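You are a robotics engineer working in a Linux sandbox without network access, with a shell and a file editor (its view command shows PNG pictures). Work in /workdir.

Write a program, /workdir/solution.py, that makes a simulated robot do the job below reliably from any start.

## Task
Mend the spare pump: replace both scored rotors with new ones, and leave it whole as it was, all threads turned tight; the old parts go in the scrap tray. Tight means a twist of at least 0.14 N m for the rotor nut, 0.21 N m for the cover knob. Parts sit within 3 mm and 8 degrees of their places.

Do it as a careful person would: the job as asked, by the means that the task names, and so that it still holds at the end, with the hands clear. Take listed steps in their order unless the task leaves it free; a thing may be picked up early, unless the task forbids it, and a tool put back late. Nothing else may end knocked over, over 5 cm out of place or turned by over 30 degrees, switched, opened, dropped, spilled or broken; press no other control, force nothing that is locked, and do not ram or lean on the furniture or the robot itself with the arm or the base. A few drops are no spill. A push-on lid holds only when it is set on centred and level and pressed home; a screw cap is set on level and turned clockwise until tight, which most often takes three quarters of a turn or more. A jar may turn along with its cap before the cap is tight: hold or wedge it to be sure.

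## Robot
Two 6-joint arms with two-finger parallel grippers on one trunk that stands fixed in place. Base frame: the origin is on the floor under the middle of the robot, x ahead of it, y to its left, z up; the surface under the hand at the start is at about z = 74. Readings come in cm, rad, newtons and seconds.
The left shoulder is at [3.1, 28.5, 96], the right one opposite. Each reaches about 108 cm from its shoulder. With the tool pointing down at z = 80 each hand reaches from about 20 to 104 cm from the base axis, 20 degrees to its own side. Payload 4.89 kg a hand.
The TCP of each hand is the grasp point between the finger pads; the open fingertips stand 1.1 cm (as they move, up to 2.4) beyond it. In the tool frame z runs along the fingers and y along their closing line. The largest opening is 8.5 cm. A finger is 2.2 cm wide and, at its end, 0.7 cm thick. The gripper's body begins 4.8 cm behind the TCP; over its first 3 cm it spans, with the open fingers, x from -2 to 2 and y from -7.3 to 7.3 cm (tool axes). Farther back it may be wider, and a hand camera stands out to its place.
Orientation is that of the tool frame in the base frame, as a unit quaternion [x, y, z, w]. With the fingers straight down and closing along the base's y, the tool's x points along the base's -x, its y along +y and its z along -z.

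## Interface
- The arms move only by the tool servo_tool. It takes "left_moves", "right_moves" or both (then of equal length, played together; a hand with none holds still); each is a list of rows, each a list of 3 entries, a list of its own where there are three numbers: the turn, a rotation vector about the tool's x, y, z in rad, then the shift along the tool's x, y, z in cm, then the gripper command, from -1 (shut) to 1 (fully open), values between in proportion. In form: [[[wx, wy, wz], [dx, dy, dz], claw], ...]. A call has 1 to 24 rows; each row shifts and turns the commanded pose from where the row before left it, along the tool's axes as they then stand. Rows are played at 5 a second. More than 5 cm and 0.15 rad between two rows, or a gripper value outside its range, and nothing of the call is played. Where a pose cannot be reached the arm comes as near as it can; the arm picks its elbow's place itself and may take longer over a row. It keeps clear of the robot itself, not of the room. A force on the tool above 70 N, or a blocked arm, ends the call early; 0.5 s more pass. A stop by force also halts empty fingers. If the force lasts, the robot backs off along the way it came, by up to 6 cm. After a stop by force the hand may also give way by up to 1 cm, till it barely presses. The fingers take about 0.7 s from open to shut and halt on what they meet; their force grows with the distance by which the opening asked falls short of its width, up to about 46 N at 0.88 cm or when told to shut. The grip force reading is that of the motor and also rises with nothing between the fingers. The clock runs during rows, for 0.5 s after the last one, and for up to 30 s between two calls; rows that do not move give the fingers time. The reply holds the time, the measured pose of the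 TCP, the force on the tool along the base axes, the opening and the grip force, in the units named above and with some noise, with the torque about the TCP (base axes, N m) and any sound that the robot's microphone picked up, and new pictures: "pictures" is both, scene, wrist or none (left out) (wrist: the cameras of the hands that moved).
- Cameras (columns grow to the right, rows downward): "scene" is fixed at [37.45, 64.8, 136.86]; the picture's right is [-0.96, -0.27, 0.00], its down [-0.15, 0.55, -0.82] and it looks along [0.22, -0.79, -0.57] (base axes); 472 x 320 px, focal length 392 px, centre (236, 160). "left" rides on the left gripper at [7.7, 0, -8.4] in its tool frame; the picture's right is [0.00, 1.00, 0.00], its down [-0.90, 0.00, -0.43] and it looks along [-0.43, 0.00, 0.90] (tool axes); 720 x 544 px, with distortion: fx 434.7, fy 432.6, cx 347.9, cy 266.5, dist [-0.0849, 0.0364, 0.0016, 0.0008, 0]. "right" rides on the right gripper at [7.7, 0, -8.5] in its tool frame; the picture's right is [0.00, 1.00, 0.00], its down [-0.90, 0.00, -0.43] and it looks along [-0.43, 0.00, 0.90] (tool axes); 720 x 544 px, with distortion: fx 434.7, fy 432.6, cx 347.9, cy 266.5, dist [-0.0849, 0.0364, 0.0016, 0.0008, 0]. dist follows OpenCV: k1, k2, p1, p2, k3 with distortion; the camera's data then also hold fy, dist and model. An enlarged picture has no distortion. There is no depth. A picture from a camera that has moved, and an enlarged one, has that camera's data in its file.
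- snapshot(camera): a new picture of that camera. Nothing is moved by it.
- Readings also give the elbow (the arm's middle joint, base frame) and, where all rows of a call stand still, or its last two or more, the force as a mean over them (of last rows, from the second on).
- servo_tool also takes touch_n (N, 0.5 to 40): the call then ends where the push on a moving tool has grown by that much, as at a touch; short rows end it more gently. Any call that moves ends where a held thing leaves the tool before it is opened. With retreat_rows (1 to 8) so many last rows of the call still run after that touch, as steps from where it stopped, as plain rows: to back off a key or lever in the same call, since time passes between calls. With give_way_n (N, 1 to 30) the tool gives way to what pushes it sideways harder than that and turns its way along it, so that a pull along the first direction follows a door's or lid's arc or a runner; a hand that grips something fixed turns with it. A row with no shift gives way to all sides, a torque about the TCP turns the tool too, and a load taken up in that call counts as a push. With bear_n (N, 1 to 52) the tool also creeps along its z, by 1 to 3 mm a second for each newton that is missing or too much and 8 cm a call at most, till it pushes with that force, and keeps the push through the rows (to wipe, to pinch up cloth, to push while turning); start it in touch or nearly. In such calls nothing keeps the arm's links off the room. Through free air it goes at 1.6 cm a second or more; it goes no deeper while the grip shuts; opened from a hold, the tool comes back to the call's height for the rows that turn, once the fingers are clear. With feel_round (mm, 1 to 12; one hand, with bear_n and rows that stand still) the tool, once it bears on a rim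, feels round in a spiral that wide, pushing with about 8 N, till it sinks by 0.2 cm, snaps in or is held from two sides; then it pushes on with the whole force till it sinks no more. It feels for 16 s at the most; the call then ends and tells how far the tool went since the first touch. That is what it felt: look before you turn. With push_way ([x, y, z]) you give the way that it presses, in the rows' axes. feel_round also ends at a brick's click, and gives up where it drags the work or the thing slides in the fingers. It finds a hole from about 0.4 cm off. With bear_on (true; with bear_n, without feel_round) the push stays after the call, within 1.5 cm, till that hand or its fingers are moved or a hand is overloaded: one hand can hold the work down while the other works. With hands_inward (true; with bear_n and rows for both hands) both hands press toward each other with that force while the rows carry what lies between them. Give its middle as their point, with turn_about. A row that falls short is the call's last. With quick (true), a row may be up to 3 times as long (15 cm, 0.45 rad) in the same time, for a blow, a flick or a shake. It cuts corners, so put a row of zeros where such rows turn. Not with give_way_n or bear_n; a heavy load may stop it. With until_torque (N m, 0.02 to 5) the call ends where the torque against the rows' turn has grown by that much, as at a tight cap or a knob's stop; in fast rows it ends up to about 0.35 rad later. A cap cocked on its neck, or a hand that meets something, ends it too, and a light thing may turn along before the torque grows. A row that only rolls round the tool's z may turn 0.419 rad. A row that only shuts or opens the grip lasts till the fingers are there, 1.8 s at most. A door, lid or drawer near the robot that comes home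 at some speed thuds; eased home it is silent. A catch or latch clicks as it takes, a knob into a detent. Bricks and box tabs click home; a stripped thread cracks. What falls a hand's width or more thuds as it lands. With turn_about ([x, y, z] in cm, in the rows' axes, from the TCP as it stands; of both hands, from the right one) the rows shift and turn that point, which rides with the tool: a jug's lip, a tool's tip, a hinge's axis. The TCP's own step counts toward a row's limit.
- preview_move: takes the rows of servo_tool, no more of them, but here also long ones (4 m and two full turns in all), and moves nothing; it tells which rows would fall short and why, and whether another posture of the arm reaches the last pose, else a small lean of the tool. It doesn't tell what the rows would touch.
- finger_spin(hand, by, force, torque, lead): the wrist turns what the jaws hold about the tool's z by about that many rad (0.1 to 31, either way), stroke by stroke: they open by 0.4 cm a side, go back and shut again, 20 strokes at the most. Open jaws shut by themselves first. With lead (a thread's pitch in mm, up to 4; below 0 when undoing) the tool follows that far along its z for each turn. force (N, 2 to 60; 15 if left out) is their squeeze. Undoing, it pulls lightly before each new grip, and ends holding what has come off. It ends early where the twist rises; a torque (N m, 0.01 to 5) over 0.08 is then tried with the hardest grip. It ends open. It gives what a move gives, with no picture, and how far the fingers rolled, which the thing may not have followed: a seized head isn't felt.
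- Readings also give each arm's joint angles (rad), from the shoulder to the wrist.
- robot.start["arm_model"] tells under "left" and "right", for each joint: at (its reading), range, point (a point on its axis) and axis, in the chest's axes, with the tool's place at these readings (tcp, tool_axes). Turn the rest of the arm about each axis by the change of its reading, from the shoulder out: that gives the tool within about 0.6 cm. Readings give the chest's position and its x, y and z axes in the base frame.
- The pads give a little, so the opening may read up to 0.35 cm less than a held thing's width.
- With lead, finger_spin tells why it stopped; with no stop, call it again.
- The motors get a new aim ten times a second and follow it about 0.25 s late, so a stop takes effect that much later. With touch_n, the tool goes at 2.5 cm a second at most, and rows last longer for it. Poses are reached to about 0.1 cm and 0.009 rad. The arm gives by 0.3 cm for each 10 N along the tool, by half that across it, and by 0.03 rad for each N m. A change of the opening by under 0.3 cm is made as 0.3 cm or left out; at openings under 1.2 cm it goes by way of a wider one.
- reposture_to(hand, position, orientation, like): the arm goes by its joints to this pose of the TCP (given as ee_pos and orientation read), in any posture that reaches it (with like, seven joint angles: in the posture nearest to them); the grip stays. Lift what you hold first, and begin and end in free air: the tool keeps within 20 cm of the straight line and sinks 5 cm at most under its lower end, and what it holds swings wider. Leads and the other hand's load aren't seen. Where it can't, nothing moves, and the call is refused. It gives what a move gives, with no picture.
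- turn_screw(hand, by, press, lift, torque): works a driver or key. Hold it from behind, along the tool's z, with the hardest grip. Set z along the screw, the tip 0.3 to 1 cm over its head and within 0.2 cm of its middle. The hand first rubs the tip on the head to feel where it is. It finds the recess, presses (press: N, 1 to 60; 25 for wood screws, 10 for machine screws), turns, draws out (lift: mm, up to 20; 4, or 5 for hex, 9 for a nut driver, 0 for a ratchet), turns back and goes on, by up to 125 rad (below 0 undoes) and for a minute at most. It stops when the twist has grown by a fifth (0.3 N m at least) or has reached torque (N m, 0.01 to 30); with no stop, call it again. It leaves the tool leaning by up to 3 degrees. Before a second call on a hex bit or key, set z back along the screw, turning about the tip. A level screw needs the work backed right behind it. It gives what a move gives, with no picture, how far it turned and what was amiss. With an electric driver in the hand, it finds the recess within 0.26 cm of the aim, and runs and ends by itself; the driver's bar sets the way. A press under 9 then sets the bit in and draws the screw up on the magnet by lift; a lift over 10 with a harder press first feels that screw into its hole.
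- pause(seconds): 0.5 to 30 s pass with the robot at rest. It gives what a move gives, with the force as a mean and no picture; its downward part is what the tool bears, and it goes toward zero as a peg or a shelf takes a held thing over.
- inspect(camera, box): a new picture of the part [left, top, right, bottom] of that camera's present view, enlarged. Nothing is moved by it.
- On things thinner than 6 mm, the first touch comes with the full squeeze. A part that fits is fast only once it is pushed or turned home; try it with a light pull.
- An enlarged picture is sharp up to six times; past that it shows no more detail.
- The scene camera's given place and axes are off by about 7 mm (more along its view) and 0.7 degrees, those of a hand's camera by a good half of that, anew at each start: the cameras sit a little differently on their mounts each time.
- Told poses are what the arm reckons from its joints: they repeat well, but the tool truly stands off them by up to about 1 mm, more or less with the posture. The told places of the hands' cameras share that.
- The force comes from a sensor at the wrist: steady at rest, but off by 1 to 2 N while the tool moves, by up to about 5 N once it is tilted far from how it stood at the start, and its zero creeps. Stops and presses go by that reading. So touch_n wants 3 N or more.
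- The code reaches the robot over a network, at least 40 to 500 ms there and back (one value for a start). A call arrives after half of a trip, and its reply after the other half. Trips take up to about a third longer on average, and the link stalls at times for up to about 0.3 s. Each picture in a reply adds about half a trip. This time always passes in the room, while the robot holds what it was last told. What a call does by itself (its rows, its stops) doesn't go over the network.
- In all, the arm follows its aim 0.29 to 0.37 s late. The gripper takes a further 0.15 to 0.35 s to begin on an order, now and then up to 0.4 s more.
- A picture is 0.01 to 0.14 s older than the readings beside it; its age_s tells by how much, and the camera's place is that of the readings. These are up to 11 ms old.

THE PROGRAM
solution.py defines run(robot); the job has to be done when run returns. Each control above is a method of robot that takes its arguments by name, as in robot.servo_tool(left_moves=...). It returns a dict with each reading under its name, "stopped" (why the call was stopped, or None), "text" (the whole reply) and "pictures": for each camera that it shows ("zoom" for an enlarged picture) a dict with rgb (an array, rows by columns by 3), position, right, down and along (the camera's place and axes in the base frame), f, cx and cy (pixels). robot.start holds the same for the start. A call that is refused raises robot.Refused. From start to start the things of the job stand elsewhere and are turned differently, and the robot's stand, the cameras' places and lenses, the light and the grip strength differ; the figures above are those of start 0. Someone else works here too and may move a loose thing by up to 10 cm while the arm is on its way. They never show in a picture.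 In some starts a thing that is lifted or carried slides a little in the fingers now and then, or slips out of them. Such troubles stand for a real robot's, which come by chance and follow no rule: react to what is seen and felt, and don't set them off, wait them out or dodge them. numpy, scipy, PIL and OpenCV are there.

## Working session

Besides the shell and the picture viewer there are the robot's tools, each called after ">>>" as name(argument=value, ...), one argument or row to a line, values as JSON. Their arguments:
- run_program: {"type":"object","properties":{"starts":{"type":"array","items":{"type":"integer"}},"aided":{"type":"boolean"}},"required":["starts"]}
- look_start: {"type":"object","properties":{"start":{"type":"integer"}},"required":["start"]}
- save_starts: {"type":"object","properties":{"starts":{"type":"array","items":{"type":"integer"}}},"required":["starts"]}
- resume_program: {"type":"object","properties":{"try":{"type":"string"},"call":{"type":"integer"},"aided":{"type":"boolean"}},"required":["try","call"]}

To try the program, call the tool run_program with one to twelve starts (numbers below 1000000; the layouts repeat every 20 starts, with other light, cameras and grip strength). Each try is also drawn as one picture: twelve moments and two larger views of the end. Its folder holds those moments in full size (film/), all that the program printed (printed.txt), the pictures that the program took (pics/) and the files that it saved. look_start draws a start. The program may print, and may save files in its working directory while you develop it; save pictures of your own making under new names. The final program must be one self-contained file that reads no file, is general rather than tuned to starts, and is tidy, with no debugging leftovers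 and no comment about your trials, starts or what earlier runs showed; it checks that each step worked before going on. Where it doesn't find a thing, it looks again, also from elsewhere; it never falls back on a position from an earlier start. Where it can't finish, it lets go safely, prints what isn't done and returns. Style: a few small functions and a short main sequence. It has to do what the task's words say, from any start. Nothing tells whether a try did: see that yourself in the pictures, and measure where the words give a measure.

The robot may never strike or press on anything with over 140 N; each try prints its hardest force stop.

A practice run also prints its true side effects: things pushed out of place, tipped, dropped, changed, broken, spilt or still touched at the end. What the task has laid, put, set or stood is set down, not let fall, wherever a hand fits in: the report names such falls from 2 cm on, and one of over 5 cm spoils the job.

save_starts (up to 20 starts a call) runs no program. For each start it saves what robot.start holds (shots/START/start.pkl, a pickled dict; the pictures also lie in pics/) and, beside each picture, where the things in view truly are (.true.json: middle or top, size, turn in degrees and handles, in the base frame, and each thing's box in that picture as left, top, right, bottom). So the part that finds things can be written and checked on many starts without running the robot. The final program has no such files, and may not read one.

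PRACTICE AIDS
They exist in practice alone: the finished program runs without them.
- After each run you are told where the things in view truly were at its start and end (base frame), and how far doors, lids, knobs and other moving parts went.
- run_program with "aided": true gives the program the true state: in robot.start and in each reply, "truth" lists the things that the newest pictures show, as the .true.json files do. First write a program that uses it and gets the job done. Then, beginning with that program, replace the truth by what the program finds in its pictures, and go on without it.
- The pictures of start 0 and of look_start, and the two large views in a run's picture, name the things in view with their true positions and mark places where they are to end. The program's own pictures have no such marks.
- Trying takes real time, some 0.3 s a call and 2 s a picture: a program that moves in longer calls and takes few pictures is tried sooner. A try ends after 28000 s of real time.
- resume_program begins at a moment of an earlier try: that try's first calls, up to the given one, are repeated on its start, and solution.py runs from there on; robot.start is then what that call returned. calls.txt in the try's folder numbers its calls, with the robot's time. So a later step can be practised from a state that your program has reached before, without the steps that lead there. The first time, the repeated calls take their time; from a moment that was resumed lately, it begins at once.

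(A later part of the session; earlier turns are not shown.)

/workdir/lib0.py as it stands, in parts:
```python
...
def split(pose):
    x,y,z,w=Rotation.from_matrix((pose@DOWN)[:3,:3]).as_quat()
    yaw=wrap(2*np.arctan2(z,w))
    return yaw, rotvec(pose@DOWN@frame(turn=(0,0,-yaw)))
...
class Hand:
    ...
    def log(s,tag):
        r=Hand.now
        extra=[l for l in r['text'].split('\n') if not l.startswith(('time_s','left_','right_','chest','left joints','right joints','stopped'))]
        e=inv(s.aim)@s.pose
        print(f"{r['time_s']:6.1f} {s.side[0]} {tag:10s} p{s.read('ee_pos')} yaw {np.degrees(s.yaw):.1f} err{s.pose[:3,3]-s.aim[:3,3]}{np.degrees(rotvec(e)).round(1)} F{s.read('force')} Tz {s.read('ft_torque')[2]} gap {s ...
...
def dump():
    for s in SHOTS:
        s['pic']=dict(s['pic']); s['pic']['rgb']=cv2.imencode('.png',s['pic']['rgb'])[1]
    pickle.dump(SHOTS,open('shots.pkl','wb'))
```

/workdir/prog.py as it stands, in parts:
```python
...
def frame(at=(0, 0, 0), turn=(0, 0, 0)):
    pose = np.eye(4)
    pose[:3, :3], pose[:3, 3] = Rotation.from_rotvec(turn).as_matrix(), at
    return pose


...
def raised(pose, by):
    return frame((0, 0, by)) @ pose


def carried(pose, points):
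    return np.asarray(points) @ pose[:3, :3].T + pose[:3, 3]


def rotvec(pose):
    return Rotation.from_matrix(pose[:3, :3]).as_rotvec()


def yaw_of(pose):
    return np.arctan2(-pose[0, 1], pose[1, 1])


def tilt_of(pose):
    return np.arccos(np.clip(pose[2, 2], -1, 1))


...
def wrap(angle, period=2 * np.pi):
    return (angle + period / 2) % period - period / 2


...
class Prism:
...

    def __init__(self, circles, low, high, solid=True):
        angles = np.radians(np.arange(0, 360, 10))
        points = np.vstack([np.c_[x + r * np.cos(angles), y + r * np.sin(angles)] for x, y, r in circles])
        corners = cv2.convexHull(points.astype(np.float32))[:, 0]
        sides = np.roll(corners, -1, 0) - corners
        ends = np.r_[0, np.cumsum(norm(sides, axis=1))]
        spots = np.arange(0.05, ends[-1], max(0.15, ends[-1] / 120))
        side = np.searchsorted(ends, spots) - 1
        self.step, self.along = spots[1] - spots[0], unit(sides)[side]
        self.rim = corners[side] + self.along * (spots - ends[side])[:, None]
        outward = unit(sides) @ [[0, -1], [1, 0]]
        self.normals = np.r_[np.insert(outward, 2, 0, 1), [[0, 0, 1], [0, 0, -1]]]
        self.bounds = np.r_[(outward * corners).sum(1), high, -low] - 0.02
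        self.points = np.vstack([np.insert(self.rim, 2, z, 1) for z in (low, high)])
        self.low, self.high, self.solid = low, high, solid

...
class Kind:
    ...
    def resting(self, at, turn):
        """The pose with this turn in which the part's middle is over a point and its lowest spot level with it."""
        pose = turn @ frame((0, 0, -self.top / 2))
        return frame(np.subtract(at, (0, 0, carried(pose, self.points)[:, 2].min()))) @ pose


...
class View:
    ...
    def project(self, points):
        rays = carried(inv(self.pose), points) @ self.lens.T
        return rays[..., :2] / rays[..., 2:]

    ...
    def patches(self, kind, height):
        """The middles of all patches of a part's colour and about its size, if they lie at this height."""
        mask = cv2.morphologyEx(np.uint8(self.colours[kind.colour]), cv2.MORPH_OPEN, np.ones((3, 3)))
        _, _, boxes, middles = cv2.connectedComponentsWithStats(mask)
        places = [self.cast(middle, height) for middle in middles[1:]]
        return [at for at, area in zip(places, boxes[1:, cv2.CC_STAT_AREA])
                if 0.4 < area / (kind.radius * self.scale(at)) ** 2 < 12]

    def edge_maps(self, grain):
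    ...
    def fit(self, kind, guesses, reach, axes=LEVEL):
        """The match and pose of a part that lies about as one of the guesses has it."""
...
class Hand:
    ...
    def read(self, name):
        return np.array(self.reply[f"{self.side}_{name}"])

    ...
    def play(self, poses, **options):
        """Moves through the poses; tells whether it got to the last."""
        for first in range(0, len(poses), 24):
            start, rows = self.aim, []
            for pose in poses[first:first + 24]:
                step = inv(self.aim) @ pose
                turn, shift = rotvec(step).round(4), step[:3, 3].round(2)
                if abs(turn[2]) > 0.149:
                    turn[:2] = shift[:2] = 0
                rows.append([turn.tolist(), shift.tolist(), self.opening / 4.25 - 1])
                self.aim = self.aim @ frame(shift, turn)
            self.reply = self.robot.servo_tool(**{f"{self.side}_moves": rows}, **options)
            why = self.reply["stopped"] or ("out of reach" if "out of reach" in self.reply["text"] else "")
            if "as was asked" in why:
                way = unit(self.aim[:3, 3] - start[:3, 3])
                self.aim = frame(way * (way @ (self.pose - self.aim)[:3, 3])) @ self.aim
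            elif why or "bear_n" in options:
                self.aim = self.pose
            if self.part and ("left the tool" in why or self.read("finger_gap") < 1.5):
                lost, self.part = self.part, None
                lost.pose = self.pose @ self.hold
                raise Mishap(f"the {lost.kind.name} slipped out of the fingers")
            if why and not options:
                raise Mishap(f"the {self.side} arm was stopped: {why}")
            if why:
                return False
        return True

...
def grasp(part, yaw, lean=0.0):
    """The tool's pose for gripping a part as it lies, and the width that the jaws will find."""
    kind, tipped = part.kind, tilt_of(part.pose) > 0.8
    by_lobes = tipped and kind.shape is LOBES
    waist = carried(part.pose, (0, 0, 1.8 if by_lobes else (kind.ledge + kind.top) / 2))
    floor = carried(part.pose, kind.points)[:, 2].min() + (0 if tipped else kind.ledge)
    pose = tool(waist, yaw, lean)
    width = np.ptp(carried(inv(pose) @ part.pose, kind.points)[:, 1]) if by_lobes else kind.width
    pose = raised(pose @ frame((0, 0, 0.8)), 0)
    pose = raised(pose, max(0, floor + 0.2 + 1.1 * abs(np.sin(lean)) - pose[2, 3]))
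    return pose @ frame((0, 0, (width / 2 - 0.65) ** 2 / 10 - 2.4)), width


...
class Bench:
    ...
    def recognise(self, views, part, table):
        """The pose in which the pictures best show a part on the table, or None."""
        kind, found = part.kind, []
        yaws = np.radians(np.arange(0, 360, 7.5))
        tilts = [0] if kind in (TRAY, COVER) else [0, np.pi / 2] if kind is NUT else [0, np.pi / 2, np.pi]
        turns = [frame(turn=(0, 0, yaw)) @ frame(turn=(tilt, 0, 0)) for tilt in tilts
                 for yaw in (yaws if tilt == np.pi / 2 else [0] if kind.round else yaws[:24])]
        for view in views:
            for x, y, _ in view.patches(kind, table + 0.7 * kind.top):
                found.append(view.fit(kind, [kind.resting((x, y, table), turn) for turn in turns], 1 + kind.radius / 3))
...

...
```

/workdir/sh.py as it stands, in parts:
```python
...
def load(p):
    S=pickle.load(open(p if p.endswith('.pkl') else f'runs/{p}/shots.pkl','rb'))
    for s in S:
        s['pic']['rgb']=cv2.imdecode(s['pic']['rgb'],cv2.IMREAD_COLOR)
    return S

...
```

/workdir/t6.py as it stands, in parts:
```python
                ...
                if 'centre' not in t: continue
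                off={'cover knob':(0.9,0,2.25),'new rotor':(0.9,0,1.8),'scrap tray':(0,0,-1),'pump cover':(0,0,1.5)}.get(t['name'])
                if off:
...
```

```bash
        twins = [other.pose for other in self.parts if other.kind is kind and other is not part and other.pose is not None]
        found = [one for one in found if one[0] > RECOGNISED and all(apart(one[1], twin) > 2 for twin in twins)]
        return max(found, key=lambda one: one[0])[1] if found else None

    def find(self, part, hand):
        """Looks at a loose part from straight above, or as near to that as the hand gets."""
        for attempt in range(4):
            pose = tool(np.r_[part.pose[:2, 3], TABLE])
            while hand.stretch(pose) > 0:
                pose = frame(unit((hand.shoulder - pose[:3, 3]) * (1, 1, 0))) @ pose
            seen = self.recognise([self.use(hand).look(pose)], part, hand.pump[2, 3])
            if seen is not None and apart(seen, part.pose) < 2:
                part.pose = seen
                return
            if seen is None:
                seen = self.recognise(self.survey(4 * attempt), part, hand.pump[2, 3])
            part.pose = part.pose if seen is None else seen
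        raise Mishap(f"the {part.kind.name} isn't to be seen")


def find_pump(views):
    """The pump's rough pose: where two black patches lie as far apart as the studs and look like its knobs."""
    found = []
    for view in views:
        knobs = [view.fit(KNOB, [frame(at - (0, 0, KNOB.top))], 1.5) for at in view.patches(KNOB, TABLE + 12.8)]
        for (one, a), (other, b) in combinations(sorted(knobs, key=lambda knob: knob[1][1, 3]), 2):
            if min(one, other) > RECOGNISED and abs(apart(a, b) - 2 * STUD) < 1:
                x, y, _ = (b - a)[:3, 3]
                found.append((one + other, frame(np.r_[(a + b)[:2, 3] / 2, TABLE], (0, 0, np.arctan2(y, x)))))
    return max(found, key=lambda one: one[0])[1] if found else None


def calibrate(hand, pump):
    """Looks at the knobs from several sides and works out how the camera sits and where the pump is."""
    seats = [frame((hand.sign * x, 0, 8.3)) for x in (STUD, -STUD)]
    top = carried(pump @ seats[0], (0, 0, KNOB.top))
    shots = [(hand.look(tool(pump[:3, 3] + (-1, 0, 23))), seats)]
    for yaw, lean, away in (0, 0.5, 8), (-2, 0, 11), (-2, 0, 4), (0, 0, 4), (2, 0, 4), (2, 0, 11):
        hand.go(tool(top, yaw, lean) @ frame((0, 0, -away)))
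        shots.append((hand.look(), seats[:1]))
    shots = [(view, seat) for view, seen in shots for seat in seen]
    x = np.r_[np.zeros(6), pump[:3, 3], yaw_of(pump)]

    def pump_at(x):
        return frame(x[6:9], (0, 0, x[9]))

    def misses(x):
        for view, _ in shots:
            view.pose = view.told @ frame(x[:3], x[3:6])
        off = [view.project(carried(pump_at(x) @ seat, (0, 0, KNOB.top))) - pixel for (view, seat), pixel in zip(shots, pixels)]
        return np.r_[np.ravel(off), x[:3], 50 * x[3:6]]

    for reach in 2.5, 0.5, 0.2:
        pixels = [view.project(carried(view.fit(KNOB, [pump_at(x) @ seat], reach)[1], (0, 0, KNOB.top))) for view, seat in shots]
        x = least_squares(misses, x, loss="soft_l1").x
        left = misses(x)[:-6]
    if np.abs(left).max() > 2.5:
        raise Mishap(f"the {hand.side} camera's views of the knobs don't agree")
    hand.mount, hand.pump = frame(x[:3], x[3:6]), pump_at(x)


def get_bearings(bench):
    """Finds the pump, the new rotors and the tray."""
    for aside in 0, 5, -4:
        views = bench.survey(aside)
        pump = find_pump(views)
        for part in bench.new + [bench.tray]:
            if part.pose is None:
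                part.pose = bench.recognise(views, part, TABLE)
        if pump is not None and all(part.pose is not None for part in bench.new + [bench.tray]):
            break
    else:
        raise Mishap("the pump, the tray or a new rotor isn't to be seen")
    for hand in bench.hands[::-1]:
        calibrate(bench.use(hand), pump)
    for part in bench.parts:
        if part.seated:
            part.pose = hand.pump @ part.seat


# ---------------------------------------------------------------- taking and putting

def grip(hand, part, pose, width):
    hand.opening = min(8.5, width + (1.1 if part.seated else 1.6))
    hand.fly(pose)
    if hand.lower(pose, 0, 8, soft=0) > 0.4:
        raise Mishap(f"something is in the way of the fingers at the {part.kind.name}")
    if abs(hand.jaws(0) - width) > 0.4:
        hand.jaws(min(8.5, width + 1.6))
        raise Mishap(f"the fingers missed the {part.kind.name}")


def lift(hand, part, slowly=0.5):
    """Lifts the gripped part, which the jaws have drawn to their middle."""
    hold = inv(hand.pose) @ part.pose
    hand.part, hand.hold = part, frame((0, -carried(hold, (0, 0, part.kind.top / 2))[1], 0)) @ hold
    part.seated = False
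    hand.go(raised(hand.aim, slowly), step=0.6)
    hand.go(hand.over(hand.aim), step=3)


def sits_true(hand):
    """Measures how the part lies in the jaws; tells whether it is still in line with the tool."""
    view, kind, held = hand.look(), hand.part.kind, hand.pose @ hand.hold
    match, pose = view.fit(kind, [held], 0.5)
    pads = frame(carried(hand.pose, (0, 0, 1.5))) @ frame(turn=(0, 0, yaw_of(hand.pose)))
    slid = [pads @ frame((0, 0, -down), (0, swing, 0)) @ inv(pads) @ held
            for down in (0, 0.25, 0.5, 0.75) for swing in np.arange(-0.3, 0.31, 0.06)]
    better, other = view.fit(kind, slid, 0.8, FREE)
    hand.hold = inv(hand.pose) @ (other if better > match + 0.04 else pose)
    hand.info = match, better, inv(hand.pose) @ pose, inv(hand.pose) @ other
    return tilt_of(hand.pose @ hand.hold) < 0.05 and (not kind.pitch or norm(hand.hold[:2, 3]) < 0.15)


def set_down(bench, hand, poses):
    """Sets the held part down in whichever of these poses leaves the hand most room."""
    goal, _ = bench.roomiest(hand, hand.part, [(pose @ inv(hand.hold), hand.part.kind.width) for pose in poses])
    hand.fly(goal)
    if hand.lower(goal, 0.8, 4) > 1.6:
        bench.clutter = np.r_[bench.clutter, [hand.pose[:3, 3]]]
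        raise Mishap(f"something is in the way where the {hand.part.kind.name} is to go")
    hand.let_go(hand.pose @ hand.hold)


def park(bench, hand, shared=False):
    """Stands the held part on a free spot; a shared one is in reach of both hands."""
    kind = hand.part.kind
    spot = bench.free_spot(hand.part, [hand] + [h for h in bench.hands if shared and h is not hand], kind.radius + 4.5)
    set_down(bench, hand, [frame(spot, (0, 0, yaw_of(hand.pose @ hand.hold) + by)) for by in
                           (np.arange(12) * np.pi / 6 if kind is not COVER else [0])])


def stand_up(bench, hand, part):
    raise Mishap("tipped")


def fetch(bench, hand, part):
    """Ends with a loose part held upright in this hand, wherever and however it lay."""
    for _ in range(8):
        if hand.part is part:
            return
        taker = hand if hand.stretch(tool(part.pose[:3, 3])) < 0 else bench.nearest(part.pose)
        bench.find(part, taker)
        if taker.stretch(tool(part.pose[:3, 3])) > 0 and taker is not bench.nearest(part.pose):
            continue
        if tilt_of(part.pose) > 0.1:
            stand_up(bench, taker, part)
            continue
        yaws = yaw_of(part.pose) + np.arange(0, 2 * np.pi, np.pi if part.kind is COVER else np.pi / 12)
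        pose, width = bench.roomiest(taker, part, [grasp(part, yaw, lean) for yaw in yaws for lean in (0, 0.3)])
        grip(taker, part, pose, width)
        lift(taker, part)
        if taker is not hand or pose[2, 2] > -0.99:
            park(bench, taker, shared=taker is not hand)
    raise Mishap(f"the {part.kind.name} can't be got hold of")


# ---------------------------------------------------------------- threads

def comes_off(hand):
    """Pulls lightly at the gripped part; tells whether it follows."""
    before, height = hand.aim, hand.pose[2, 3]
    hand.play([raised(before, 0.28)] * 2)
    return hand.pose[2, 3] - height > 0.17


def unscrew(hand, part):
    kind, seat = part.kind, part.pose
    hand.fly(grasp(part, 0)[0])
    grip(hand, part, *grasp(part, hand.heading - STROKE / 2))
    for stroke in range(1, 14):
        hand.stroke(-1, kind.pitch)
        part.pose = raised(seat, min(0.75, stroke * STROKE / 2 / np.pi * kind.pitch))
        if stroke > 3 and comes_off(hand):
            part.pose = raised(part.pose, 0.28)
            return
        hand.wind_back(grasp(part, 0)[0], -1, kind.width + 1)
    raise Mishap(f"the {kind.name} doesn't come off")


def tighten(hand, part):
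    """Turns a part that has run down its thread on, bit by bit, till the twist is well over what is asked."""
    most = 0
    for _ in range(3):
        hand.wind_back(grasp(part, 0)[0], 0.3, part.kind.width + 1)
        slack = hand.read("ft_torque")[2]
        hand.jaws(0)
        for _ in range(16):
            hand.play([hand.aim @ frame(turn=(0, 0, 0.06))] * 3)
            most = max(most, hand.read("ft_torque")[2] - slack)
            if most > 1.45 * part.kind.tight:
                return
        if most > 1.2 * part.kind.tight:
            return
    raise Mishap(f"the {part.kind.name} doesn't get tight")


def screw_on(hand, part, seat):
    """Runs the held part, which rests on its stud, down the thread."""
    kind = part.kind
    hand.stroke(1, kind.pitch, until_torque=0.1)
    if comes_off(hand):
        raise Mishap(f"the {kind.name}'s thread didn't catch")
    part.pose, part.seated, hand.part = seat, True, None
    for stroke in range(1, 12):
        hand.wind_back(raised(grasp(part, 0)[0], max(0.1, 0.7 - stroke * kind.pitch)), 1, kind.width + 1)
        if not hand.stroke(1, kind.pitch, until_torque=0.1):
            break
    tighten(hand, part)
    hand.jaws(kind.width + 1.1)
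    hand.go(hand.over(hand.aim), step=3)


# ---------------------------------------------------------------- the steps

def pull(bench, hand, part):
    """Ends with the part in the hand: off the pump, or from where it has got to."""
    if not part.seated:
        return fetch(bench, hand, part)
    part.pose = bench.use(hand).pump @ part.seat
    if part.kind is OLD:
        view = hand.look(tool(part.pose[:3, 3]))
        match, seen = view.fit(OLD, [turned(part.pose, (0, 0, yaw)) for yaw in np.radians(np.arange(0, 180, 7.5))], 0.3)
        if match < 0.3:
            raise Mishap("the scored rotor isn't to be seen on its shaft")
        part.seat = turned(part.seat, (0, 0, yaw_of(seen) - yaw_of(part.pose)))
        part.pose = hand.pump @ part.seat
    if part.kind.pitch:
        unscrew(hand, part)
    else:
        grip(hand, part, *grasp(part, wrap(yaw_of(part.pose) - 0.3 * -hand.sign, np.pi) + 0.3 * -hand.sign))
    lift(hand, part, slowly=4.6 if part.kind is OLD else 2.4)


def take_off(bench, part):
    hand = bench.nearest(bench.hands[0].pump @ part.seat)
    pull(bench, hand, part)
    park(bench, hand)


def scrap(bench, part):
    hand = bench.nearest(bench.tray.pose)
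    pull(bench, hand, part)
    bench.find(bench.tray, hand)
    slots = [bench.tray.pose @ frame((0, y, 0.4)) for y in (4, -4)]
    other, = (rotor for rotor in bench.old if rotor is not part)
    slot = max(slots, key=lambda slot: apart(slot, other.pose))
    set_down(bench, hand, [slot, turned(slot, (0, 0, np.pi))])


def put_on(bench, part):
    seat = bench.hands[0].pump @ part.seat
    hand = bench.nearest(seat, part.pose) if part.kind is NEW else bench.nearest(seat)
    seat, kind = hand.pump @ part.seat, part.kind
    fetch(bench, hand, part)
    yaw = yaw_of(seat @ inv(hand.hold))
    hand.fly(tool(seat[:3, 3], 0 if kind.round else wrap(yaw + 0.3 * hand.sign, np.pi) - 0.3 * hand.sign))
    if kind.round:
        hand.go(tool(hand.aim[:3, 3], hand.heading + STROKE / 2))
    if not sits_true(hand):
        park(bench, hand)
        raise Mishap(f"the {kind.name} slid in the fingers")
    held = hand.aim @ hand.hold
    goal = tool((0, 0, 0), yaw_of(hand.aim) + (0 if kind.round else wrap(yaw_of(seat) - yaw_of(held), np.pi)))
    goal = frame(seat[:3, 3] - carried(goal, hand.hold[:3, 3])) @ goal
    rest = 0.75 if kind.pitch else 0
    hand.go(hand.over(goal))
    if hand.lower(raised(goal, rest), 0.6, 4, soft=1.3) > 0.4:
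        hand.play([hand.aim] * 5, bear_n=10, feel_round=4)
        if hand.lower(raised(goal, rest), 0.6, 4) > 0.4:
            raise Mishap(f"the {kind.name} doesn't go on")
    if kind.pitch:
        screw_on(hand, part, seat)
    else:
        hand.let_go(seat)
        part.seated = True


def persist(step, bench, *part):
    """Tries a step till it works; after a mishap the hands draw back and it begins again from how things are."""
    for _ in range(6):
        try:
            return step(bench, *part)
        except Mishap as mishap:
            print(f"Trying again: {mishap}.")
            for hand in bench.hands:
                hand.go(hand.over(hand.aim), step=2)
    raise Mishap(f"{step.__name__} failed")


def run(robot):
    bench = Bench(robot)
    persist(get_bearings, bench)
    for part in bench.knobs + [bench.cover] + bench.nuts:
        persist(take_off, bench, part)
    for old, new in zip(bench.old, bench.new):
        persist(scrap, bench, old)
        new.seat = old.seat
    for part in bench.new + bench.nuts + [bench.cover] + bench.knobs:
        persist(put_on, bench, part)
    bench.use(None)
EOF
cat > t7.py <<'EOF'
from prog import *; import prog; from sh import *; import time,pickle
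np.set_printoptions(precision=2,suppress=True,linewidth=200)
class R: start=pickle.load(open('shots/0/start.pkl','rb'))
print([k for k in R.start])
for st in (1,3,7,10,12,15):
    S=load(f'011_start{st}'); t=time.time()
    V=[View(s['pic'],np.eye(4)) for s in S if s['tag']=='survey']
    b=Bench(R); p=find_pump(V)
    print(st,None if p is None else (p[:3,3],np.degrees(yaw_of(p)).round(1)),time.time()-t)
    f0=View.fit
    def fit(s,k,*a,**kw):
        r=f0(s,k,*a,**kw); L.append((k.name[:3],round(float(r[0]),2),r[1][:2,3].round(1).tolist(),int(np.degrees(tilt_of(r[1]))))); return r
    View.fit=fit
    for part in b.new+[b.tray]:
        L=[]; part.pose=b.recognise(V,part,74)
        if part is not b.new[1]: print('   ',sorted(L,key=lambda l:-l[1]))
        print('  ',part.kind.name,None if part.pose is None else (part.pose[:3,3],np.degrees(yaw_of(part.pose)).round(1)))
    View.fit=f0
    print('   T',{(t['name'],tuple(t['centre'][:2]),t['yaw']) for s in S[:11] for t in s['truth'] if t['name'] in('new rotor','scrap tray') and 'centre' in t},time.time()-t)
EOF
python3 t7.py
```

```text
['stopped', 'text', 'time_s', 'left_ee_pos', 'left_orientation', 'left_force', 'left_ft_torque', 'left_finger_gap', 'left_grip_force', 'left_joint angles', 'left_elbow', 'right_ee_pos', 'right_orientation', 'right_force', 'right_ft_torque', 'right_finger_gap', 'right_grip_force', 'right_joint angles', 'right_elbow', 'chest position', 'chest axes', 'pictures', 'arm_model']
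1 (array([76.36, -4.5 , 74.  ]), np.float64(90.7)) 1.196570873260498
    [('new', 0.66, [80.2, 14.2], 0), ('new', 0.64, [59.3, 11.2], 0), ('new', 0.63, [58.6, 11.1], 0), ('new', 0.63, [58.5, 11.2], 0), ('new', 0.63, [59.2, 11.4], 0), ('new', 0.61, [80.3, 14.0], 0), ('new', 0.6, [59.2, 11.4], 0), ('new', 0.56, [79.4, 14.2], 0), ('new', 0.56, [80.2, 14.2], 0), ('new', 0.54, [94.7, 13.6], 89), ('new', 0.51, [95.8, -12.2], 89), ('new', 0.48, [92.2, -3.1], 89), ('new', 0.47, [72.9, -2.8], 89), ('new', 0.43, [81.2, 2.1], 89), ('new', 0.43, [71.7, 3.6], 89), ('new', 0.41, [71.5, -9.7], 89), ('new', 0.23, [35.2, -41.9], 89)]
   new rotor (array([80.19, 14.2 , 74.  ]), np.float64(121.9))
   new rotor (array([59.26, 11.19, 74.  ]), np.float64(86.2))
    [('scr', 0.8, [66.5, -29.2], 0), ('scr', 0.63, [66.5, -29.1], 0)]
   scrap tray (array([ 66.54, -29.19,  74.  ]), np.float64(62.5))
   T {('new rotor', (79.7, 14.3), -58.0), ('new rotor', (58.8, 11.4), 86.0), ('scrap tray', (66.5, -29.1), -118.0)} 10.896177530288696
3 (array([75.71,  0.78, 74.  ]), np.float64(89.8)) 0.9706029891967773
    [('new', 0.59, [65.3, -8.0], 0), ('new', 0.57, [64.2, -8.0], 0), ('new', 0.56, [64.9, -8.0], 0), ('new', 0.56, [64.3, -8.0], 0), ('new', 0.54, [64.2, -8.1], 0), ('new', 0.51, [92.2, -11.1], 89), ('new', 0.49, [88.0, -0.9], 89), ('new', 0.47, [68.7, -0.7], 89), ('new', 0.47, [87.6, -1.6], 89), ('new', 0.45, [72.3, 5.1], 89), ('new', 0.41, [88.4, 43.8], 89), ('new', 0.4, [73.0, 9.9], 89), ('new', 0.39, [74.0, -8.2], 89), ('new', 0.38, [98.2, 14.2], 89), ('new', 0.2, [31.1, -40.7], 89)]
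   new rotor (array([65.27, -8.05, 74.  ]), np.float64(162.8))
   new rotor (array([ 92.19, -11.08,  75.55]), np.float64(124.6))
    [('scr', 0.79, [80.8, -26.5], 0), ('scr', 0.51, [81.2, -26.7], 0), ('scr', 0.21, [81.5, -19.1], 0)]
   scrap tray (array([ 80.83, -26.52,  74.  ]), np.float64(75.1))
   T {('scrap tray', (80.7, -26.6), -105.0), ('new rotor', (87.6, -3.3), 34.0), ('new rotor', (65.1, -8.3), -18.0)} 9.736868619918823
7 None 1.0449469089508057
    [('new', 0.68, [65.9, 13.5], 0), ('new', 0.66, [65.8, 13.6], 0), ('new', 0.64, [82.9, 28.6], 0), ('new', 0.63, [83.0, 28.7], 0), ('new', 0.59, [65.5, 13.6], 0), ('new', 0.57, [66.6, 12.9], 0), ('new', 0.55, [97.6, 9.5], 89), ('new', 0.54, [79.8, -2.5], 89), ('new', 0.52, [66.6, 12.9], 0), ('new', 0.5, [100.0, 9.9], 89), ('new', 0.46, [92.3, -9.7], 89), ('new', 0.46, [73.6, 2.9], 89), ('new', 0.43, [91.0, -17.0], 89), ('new', 0.41, [77.9, 10.2], 89), ('new', 0.39, [79.0, -8.7], 89), ('new', 0.34, [82.6, 28.6], 0), ('new', 0.29, [39.5, -10.5], 89), ('new', 0.25, [32.3, -38.4], 89), ('new', 0.21, [40.1, -21.1], 89), ('new', 0.2, [36.5, 5.4], 89), ('new', 0.1, [36.9, -50.5], 89)]
   new rotor (array([65.86, 13.5 , 74.  ]), np.float64(51.2))
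   new rotor (array([82.94, 28.6 , 74.  ]), np.float64(121.0))
    [('scr', 0.79, [69.9, -24.8], 0), ('scr', 0.73, [69.9, -24.9], 0), ('scr', 0.17, [67.9, -21.9], 0)]
   scrap tray (array([ 69.9, -24.8,  74. ]), np.float64(85.4))
   T {('new rotor', (66.3, 13.0), 52.0), ('new rotor', (83.7, 28.3), 121.0), ('scrap tray', (69.7, -24.7), -95.0)} 13.517914533615112
10 (array([81.13, -5.4 , 74.  ]), np.float64(90.0)) 0.43703198432922363
    [('new', 0.7, [77.3, 18.6], 0), ('new', 0.6, [92.4, -11.9], 0), ('new', 0.58, [77.3, 18.6], 0), ('new', 0.58, [77.3, 18.6], 0), ('new', 0.47, [69.3, -0.7], 89), ('new', 0.46, [90.8, 44.9], 89), ('new', 0.45, [71.5, -2.1], 89), ('new', 0.42, [69.9, -42.7], 89), ('new', 0.41, [96.0, -9.9], 89), ('new', 0.4, [78.5, 4.8], 89), ('new', 0.4, [65.0, -39.8], 89), ('new', 0.35, [75.4, -8.7], 89), ('new', 0.32, [100.6, 7.7], 89), ('new', 0.31, [78.7, 14.7], 89), ('new', 0.19, [39.7, -4.7], 89), ('new', 0.16, [37.8, -27.2], 89)]
   new rotor (array([77.33, 18.57, 74.  ]), np.float64(68.8))
   new rotor (array([ 92.39, -11.93,  74.  ]), np.float64(97.3))
    [('scr', 0.69, [79.5, -30.3], 0), ('scr', 0.44, [78.1, -30.4], 0)]
   scrap tray (array([ 79.5 , -30.34,  74.  ]), np.float64(86.4))
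   T {('scrap tray', (79.8, -29.9), -93.0), ('new rotor', (92.9, -11.1), -85.0), ('new rotor', (77.4, 18.3), -111.0)} 10.082099676132202
12 (array([71.4, -4.3, 74. ]), np.float64(89.9)) 1.1342480182647705
    [('new', 0.73, [56.1, -9.1], 0), ('new', 0.68, [82.6, 16.4], 0), ('new', 0.59, [56.0, -9.0], 0), ('new', 0.59, [56.7, -9.7], 0), ('new', 0.56, [82.6, 16.4], 0), ('new', 0.55, [56.7, -9.6], 0), ('new', 0.54, [56.7, -9.6], 0), ('new', 0.53, [94.1, 6.5], 89), ('new', 0.53, [90.3, -16.6], 89), ('new', 0.52, [72.4, -4.3], 89), ('new', 0.51, [91.5, -4.3], 89), ('new', 0.48, [91.2, 40.4], 89), ('new', 0.48, [69.2, -9.6], 89), ('new', 0.45, [92.4, 4.1], 89), ('new', 0.45, [73.0, 3.6], 89), ('new', 0.44, [94.2, 11.2], 89), ('new', 0.43, [72.9, -43.6], 89), ('new', 0.41, [86.4, -9.9], 89), ('new', 0.4, [82.5, 16.5], 0), ('new', 0.36, [73.5, 4.9], 89), ('new', 0.35, [95.0, 10.0], 89), ('new', 0.28, [84.9, 15.5], 89)]
   new rotor (array([56.11, -9.08, 74.  ]), np.float64(65.8))
   new rotor (array([82.61, 16.4 , 74.  ]), np.float64(160.5))
    [('scr', 0.76, [61.1, -37.4], 0), ('scr', 0.67, [61.0, -37.3], 0)]
   scrap tray (array([ 61.14, -37.41,  74.  ]), np.float64(71.4))
   T {('new rotor', (56.3, -9.2), 67.0), ('scrap tray', (61.4, -37.4), -109.0), ('new rotor', (82.4, 16.8), 159.0)} 14.518290042877197
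15 None 0.9541308879852295
    [('new', 0.7, [71.4, 2.8], 0), ('new', 0.7, [71.6, 2.1], 0), ('new', 0.66, [75.1, 20.2], 0), ('new', 0.65, [75.1, 20.3], 0), ('new', 0.63, [75.0, 20.3], 0), ('new', 0.59, [71.3, 2.8], 0), ('new', 0.55, [96.2, -6.8], 89), ('new', 0.51, [79.6, -4.3], 89), ('new', 0.44, [70.5, 1.8], 89), ('new', 0.43, [72.3, 5.4], 89), ('new', 0.4, [78.1, -8.7], 89), ('new', 0.4, [76.5, 2.1], 89), ('new', 0.37, [78.7, 3.2], 89), ('new', 0.29, [39.4, -10.7], 89), ('new', 0.24, [36.0, 5.3], 89), ('new', 0.18, [37.7, -24.1], 89)]
   new rotor (array([71.36,  2.77, 74.  ]), np.float64(93.5))
   new rotor (array([75.12, 20.24, 74.  ]), np.float64(152.3))
    [('scr', 0.64, [78.8, -36.1], 0), ('scr', 0.33, [77.3, -37.2], 0)]
   scrap tray (array([ 78.81, -36.07,  74.  ]), np.float64(83.2))
   T {('scrap tray', (79.1, -36.3), -97.0), ('new rotor', (72.0, 2.4), 92.0), ('new rotor', (75.8, 19.9), -29.0)} 10.434846878051758
```

```bash
cd /workdir; python3 - <<'EOF'
s=open('prog.py').read()
s=s.replace('''** 2 < 12]
''','''** 2 < 7]

    def contrast(self, kind, pose):
        """From 0 to 1: how much more of a part's colour there is within its outline than round it."""
        inside = np.zeros(self.slopes.shape[:2], np.uint8)
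        for prism in kind.shape:
            cv2.fillConvexPoly(inside, cv2.convexHull(np.int32(self.project(carried(pose, prism.points)))), 1)
        around = cv2.dilate(inside, np.ones((21, 21))) - inside
        mask = np.uint8(self.colours[kind.colour])
        return cv2.mean(mask, inside)[0] - cv2.mean(mask, around)[0]
''')
s=s.replace('''                found.append(view.fit(kind, [kind.resting((x, y, table), turn) for turn in turns], 1 + kind.radius / 3))
''','''                match, pose = view.fit(kind, [kind.resting((x, y, table), turn) for turn in turns], 1 + kind.radius / 3)
                if view.contrast(kind, pose) > 0.4:
                    found.append((match, pose))
''')
s=s.replace("    pose = raised(pose @ frame((0, 0, 0.8)), 0)\n","    pose = pose @ frame((0, 0, 0.8))\n")
open('prog.py','w').write(s)
EOF
cat > dev.py <<'EOF'
"""Practice wrapper: logs everything prog.py does into log.txt; prints only a short digest."""
import sys, inspect, pickle, traceback, builtins, time, os
import numpy as np, cv2
import prog as P
np.set_printoptions(precision=2,suppress=True,linewidth=220,legacy='1.25')
LOG=open('log.txt','w'); DIG=[]; S=dict(n=0,t=0,truth=[],bench=None,hook=None,tag='')
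NAME={'cover':'pump cover'}
def log(*a): builtins.print(*a,file=LOG,flush=True)
def dig(*a):
    s=f"[{S['n']} {S['t']:.0f}s] "+' '.join(map(str,a)); DIG.append(s); log('##',s)
P.print=dig
def chain():
    f=inspect.currentframe(); c=[]
    while f:
        if f.f_code.co_filename.endswith('prog.py') and f.f_code.co_name not in('run','persist','play','<listcomp>','<genexpr>'): c.append(f.f_code.co_name)
        f=f.f_back
    return '>'.join(c[::-1][-4:])
def ps(p): return f"{p[:3,3]} y{np.degrees(P.yaw_of(p)):.1f} t{np.degrees(P.tilt_of(p)):.1f}"
def true_of(kind,pose):
    T=[t for t in S['truth'] if t['name']==NAME.get(kind.name,kind.name) and 'centre' in t]
    if not T: return ''
    mid=P.carried(pose,(0,0,kind.top/2))
    t=min(T,key=lambda t:np.linalg.norm(t['centre']-mid))
    return f"| d{mid-t['centre']} dy{np.degrees(P.wrap(P.yaw_of(pose)-np.radians(t['yaw']),np.pi)) if not kind.round else 0:.0f} T{t['tilt']}"
class Robot:
    def __init__(s,r): s.r=r; s.start=r.start; s.Refused=r.Refused
    def __getattr__(s,name):
        def call(**kw):
            if S['hook']: kw=S['hook'](name,kw) or kw
            r=getattr(s.r,name)(**kw); S['n']+=1; S['t']=r.get('time_s',S['t'])
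            if r.get('truth'): S['truth']=r['truth']
            if name=='servo_tool':
                side='left' if 'left_moves' in kw else 'right'
                p=P.frame(r[side+'_ee_pos'],P.Rotation.from_quat(r[side+'_orientation']).as_rotvec())
                h=[h for h in S['bench'].hands if h.side==side][0]
                o={k:v for k,v in kw.items() if not k.endswith('moves') and k!='pictures'}
                extra=[l[:150] for l in r['text'].split('\n') if not l.startswith(('time_s','left_','right_','chest','left joints','right joints','stopped'))]
                log(f"{S['n']:3d} {S['t']:6.1f} {side[0]} {chain()} x{len(kw[side+'_moves'])} {p[:3,3]} y{np.degrees(P.yaw_of(p)):.1f} t{180-np.degrees(P.tilt_of(p)):.1f} e{p[:3,3]-h.aim[:3,3]} F{np.array(r[side+'_force'])} Tz{r[side+'_ft_torque'][2]} g{r[side+'_finger_gap']}",o or '',(r['stopped'] or '')[15:110],extra or '')
            else: log(f"{S['n']:3d} {S['t']:6.1f} {name} {kw if name!='preview_move' else ''} {chain()}")
            return r
        return call
def wrap_fn(owner,name,after):
    f=getattr(owner,name)
    def g(*a,**k):
        r=f(*a,**k); after(r,*a,**k); return r
    g.__name__=name; setattr(owner,name,g)
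wrap_fn(P.View,'fit',lambda r,v,kind,*a,**k: log(f"      fit {kind.name} {r[0]:.2f} c{v.contrast(kind,r[1]):.2f} {ps(r[1])} {true_of(kind,r[1])}") if 'calibrate' not in chain() else None)
wrap_fn(P.Bench,'__init__',lambda r,b,*a: S.update(bench=b))
def cal(r,h,*a):
    log('      mount',h.side,h.mount[:3,3].round(3).tolist(),P.rotvec(h.mount).round(5).tolist()); dig('pump',h.side[0],ps(h.pump))
wrap_fn(P,'calibrate',cal)
wrap_fn(P,'sits_true',lambda r,h: log('      hold',r,h.hold[:3,3],f'tilt {180-np.degrees(P.tilt_of(h.hold)):.1f}'))
def state(b):
    return dict(hands=[{k:v for k,v in h.__dict__.items() if k not in('robot','reply','part')}|dict(part=b.parts.index(h.part) if h.part else None) for h in b.hands],
        parts=[{k:v for k,v in p.__dict__.items() if k!='kind'} for p in b.parts],other={k:v for k,v in b.__dict__.items() if isinstance(v,(np.ndarray,float,int))})
STATES={}
persist0=P.persist
def persist(step,b,*part):
    name=step.__name__+''.join(f' {p.kind.name} {b.parts.index(p)}' for p in part)
    if S.get('skip'):
        if name!=S['skip']: return
        S['skip']=None
        for h,d in zip(b.hands,S['state']['hands']): h.__dict__.update(d); h.part=b.parts[d['part']] if d['part'] is not None else None
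        for p,d in zip(b.parts,S['state']['parts']): p.__dict__.update(d)
        b.__dict__.update(S['state']['other'])
    if S.get('stop')==name: raise SystemExit
    log('=====',name,'after call',S['n']); STATES[name]=(S['n'],pickle.loads(pickle.dumps(state(b)))); S['tag']=name
    return persist0(step,b,*part)
P.persist=persist
def resume(run,name):
    n,S['state']=pickle.load(open(f'/workdir/runs/{run}/states.pkl','rb'))[name]; S['skip']=name; S['n']=n
def run(robot,body=None):
    t=time.process_time()
    try: (body or P.run)(Robot(robot)); dig('END')
    except BaseException as e: log(traceback.format_exc()); dig('EXC in',S['tag'],repr(e)[:200])
    pickle.dump(STATES,open('states.pkl','wb'))
    builtins.print('\n'.join(d[:170] for d in DIG[-14:]),f'cpu {time.process_time()-t:.0f}')
EOF
cat > solution.py <<'EOF'
import sys; sys.path.insert(0,'/workdir')
import dev
dev.S['stop']='take_off cover 2'
run=dev.run
EOF
python3 t7.py | grep -v "\[('"
```

```text
['stopped', 'text', 'time_s', 'left_ee_pos', 'left_orientation', 'left_force', 'left_ft_torque', 'left_finger_gap', 'left_grip_force', 'left_joint angles', 'left_elbow', 'right_ee_pos', 'right_orientation', 'right_force', 'right_ft_torque', 'right_finger_gap', 'right_grip_force', 'right_joint angles', 'right_elbow', 'chest position', 'chest axes', 'pictures', 'arm_model']
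1 (array([76.36, -4.5 , 74.  ]), np.float64(90.7)) 1.1256844997406006
   new rotor (array([80.19, 14.2 , 74.  ]), np.float64(121.9))
   new rotor (array([59.26, 11.19, 74.  ]), np.float64(86.2))
   scrap tray (array([ 66.54, -29.19,  74.  ]), np.float64(62.5))
   T {('new rotor', (79.7, 14.3), -58.0), ('new rotor', (58.8, 11.4), 86.0), ('scrap tray', (66.5, -29.1), -118.0)} 11.107845783233643
3 (array([75.71,  0.78, 74.  ]), np.float64(89.8)) 1.1564555168151855
   new rotor (array([65.27, -8.05, 74.  ]), np.float64(162.8))
   new rotor None
   scrap tray (array([ 80.83, -26.52,  74.  ]), np.float64(75.1))
   T {('new rotor', (87.6, -3.3), 34.0), ('new rotor', (65.1, -8.3), -18.0), ('scrap tray', (80.7, -26.6), -105.0)} 9.018239259719849
7 None 1.2460482120513916
   new rotor (array([65.86, 13.5 , 74.  ]), np.float64(51.2))
   new rotor (array([82.94, 28.6 , 74.  ]), np.float64(121.0))
   scrap tray (array([ 69.9, -24.8,  74. ]), np.float64(85.4))
   T {('new rotor', (83.7, 28.3), 121.0), ('scrap tray', (69.7, -24.7), -95.0), ('new rotor', (66.3, 13.0), 52.0)} 13.888800859451294
10 (array([81.13, -5.4 , 74.  ]), np.float64(90.0)) 0.4389379024505615
   new rotor (array([77.33, 18.57, 74.  ]), np.float64(68.8))
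   new rotor (array([ 92.39, -11.93,  74.  ]), np.float64(97.3))
   scrap tray (array([ 79.5 , -30.34,  74.  ]), np.float64(86.4))
   T {('scrap tray', (79.8, -29.9), -93.0), ('new rotor', (92.9, -11.1), -85.0), ('new rotor', (77.4, 18.3), -111.0)} 8.978658437728882
12 (array([71.4, -4.3, 74. ]), np.float64(89.9)) 1.1235792636871338
   new rotor (array([56.11, -9.08, 74.  ]), np.float64(65.8))
   new rotor (array([82.61, 16.4 , 74.  ]), np.float64(160.5))
   scrap tray (array([ 61.14, -37.41,  74.  ]), np.float64(71.4))
   T {('scrap tray', (61.4, -37.4), -109.0), ('new rotor', (82.4, 16.8), 159.0), ('new rotor', (56.3, -9.2), 67.0)} 13.628786087036133
15 None 0.9270811080932617
   new rotor (array([71.36,  2.77, 74.  ]), np.float64(93.5))
   new rotor (array([75.12, 20.24, 74.  ]), np.float64(152.3))
   scrap tray (array([ 78.81, -36.07,  74.  ]), np.float64(83.2))
   T {('new rotor', (72.0, 2.4), 92.0), ('scrap tray', (79.1, -36.3), -97.0), ('new rotor', (75.8, 19.9), -29.0)} 9.076919078826904
```

>>> run_program(
  starts=[3,4,10],
  aided=true,
)

```text
start 3: the program ran to its end; ended at 267 s after 102 calls; force stops 0; side effects: none; picture: runs/012_start3/film.png
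truly, at the start (base frame, cm): new rotor middle [87.6, -3.3, 75.8], turned 34.0 degrees; new rotor middle [65.1, -8.3, 75.8], turned -18.0 degrees; pump cover middle [76.5, 0.5, 83.3], turned -90.0 degrees; cover knob middle [76.5, 7.3, 84.5], turned -90.0 degrees; cover knob middle [76.5, -6.3, 84.5], turned -90.0 degrees; scrap tray top [80.7, -26.6, 74.4], turned -105.0 degrees
truly, at the end (base frame, cm): new rotor middle [87.6, -3.3, 75.8], turned 34.0 degrees; new rotor middle [65.1, -8.3, 75.8], turned -18.0 degrees; pump cover middle [76.5, 0.5, 83.3], turned -90.0 degrees; cover knob middle [64.0, 11.0, 76.2], turned -74.0 degrees; cover knob middle [62.8, -16.0, 76.2], turned -104.0 degrees; scrap tray top [80.7, -26.6, 74.4], turned -105.0 degrees; scrap tray middle [80.7, -26.6, 75.5], turned -105.0 degrees; pump leaflet middle [102.9, 0.5, 87.3], turned -90.0 degrees
[28 50s] pump r [76.5   0.5  74.03] y90.1 t0.0
[43 74s] pump l [76.5   0.53 73.95] y90.0 t0.0
[102 267s] EXC in take_off cover knob 1 SystemExit() cpu 17

start 4: the program ran to its end; ended at 272 s after 102 calls; force stops 0; side effects: none; picture: runs/012_start4/film.png
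truly, at the start (base frame, cm): new rotor middle [50.0, 28.5, 75.8], turned 119.0 degrees; new rotor middle [48.7, 13.2, 75.8], turned 89.0 degrees; pump cover middle [61.5, 0.5, 83.3], turned -90.0 degrees; cover knob middle [61.5, 7.3, 84.5], turned -90.0 degrees; cover knob middle [61.5, -6.3, 84.5], turned -90.0 degrees; scrap tray top [70.6, -35.3, 74.4], turned -120.0 degrees; scrap tray middle [70.6, -35.3, 75.5], turned -120.0 degrees; pump leaflet middle [83.4, 2.6, 87.3], turned -77.0 degrees
truly, at the end (base frame, cm): new rotor middle [50.0, 28.5, 75.8], turned 119.0 degrees; new rotor middle [48.7, 13.2, 75.8], turned 89.0 degrees; pump cover middle [61.5, 0.5, 83.3], turned -90.0 degrees; cover knob middle [57.0, 15.1, 76.2], turned -73.0 degrees; cover knob middle [49.0, -10.0, 76.2], turned -104.0 degrees; scrap tray top [70.6, -35.3, 74.4], turned -120.0 degrees; pump leaflet middle [83.4, 2.6, 87.3], turned -77.0 degrees; scrap tray middle [70.6, -35.3, 75.5], turned -120.0 degrees
[28 50s] pump r [61.4   0.46 73.81] y90.1 t0.0
[43 76s] pump l [61.41  0.53 73.95] y90.3 t0.0
[102 272s] EXC in take_off cover knob 1 SystemExit() cpu 15

start 10: the program ran to its end; ended at 247 s after 101 calls; force stops 0; side effects: none; picture: runs/012_start10/film.png
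truly, at the start (base frame, cm): new rotor middle [92.9, -11.1, 75.8], turned -85.0 degrees; new rotor middle [77.4, 18.3, 75.8], turned -111.0 degrees; pump cover middle [81.5, -4.5, 83.3], turned -90.0 degrees; cover knob middle [81.5, 2.3, 84.5], turned -90.0 degrees; cover knob middle [81.5, -11.3, 84.5], turned -90.0 degrees; scrap tray top [79.8, -29.9, 74.4], turned -93.0 degrees; scrap tray middle [79.8, -29.9, 75.5], turned -93.0 degrees
truly, at the end (base frame, cm): new rotor middle [92.9, -11.1, 75.8], turned -85.0 degrees; new rotor middle [77.4, 18.3, 75.8], turned -111.0 degrees; pump cover middle [81.5, -4.5, 83.3], turned -90.0 degrees; cover knob middle [70.0, 6.0, 76.2], turned -74.0 degrees; cover knob middle [68.9, -14.0, 76.2], turned -103.0 degrees; scrap tray top [79.8, -29.9, 74.4], turned -93.0 degrees; scrap tray middle [79.8, -29.9, 75.5], turned -93.0 degrees; pump leaflet middle [106.1, -4.8, 87.3], turned -90.0 degrees
[27 43s] pump r [81.47 -4.45 73.89] y89.9 t0.0
[42 66s] pump l [81.5  -4.46 73.97] y90.2 t0.0
[101 247s] EXC in take_off cover knob 1 SystemExit() cpu 16
```

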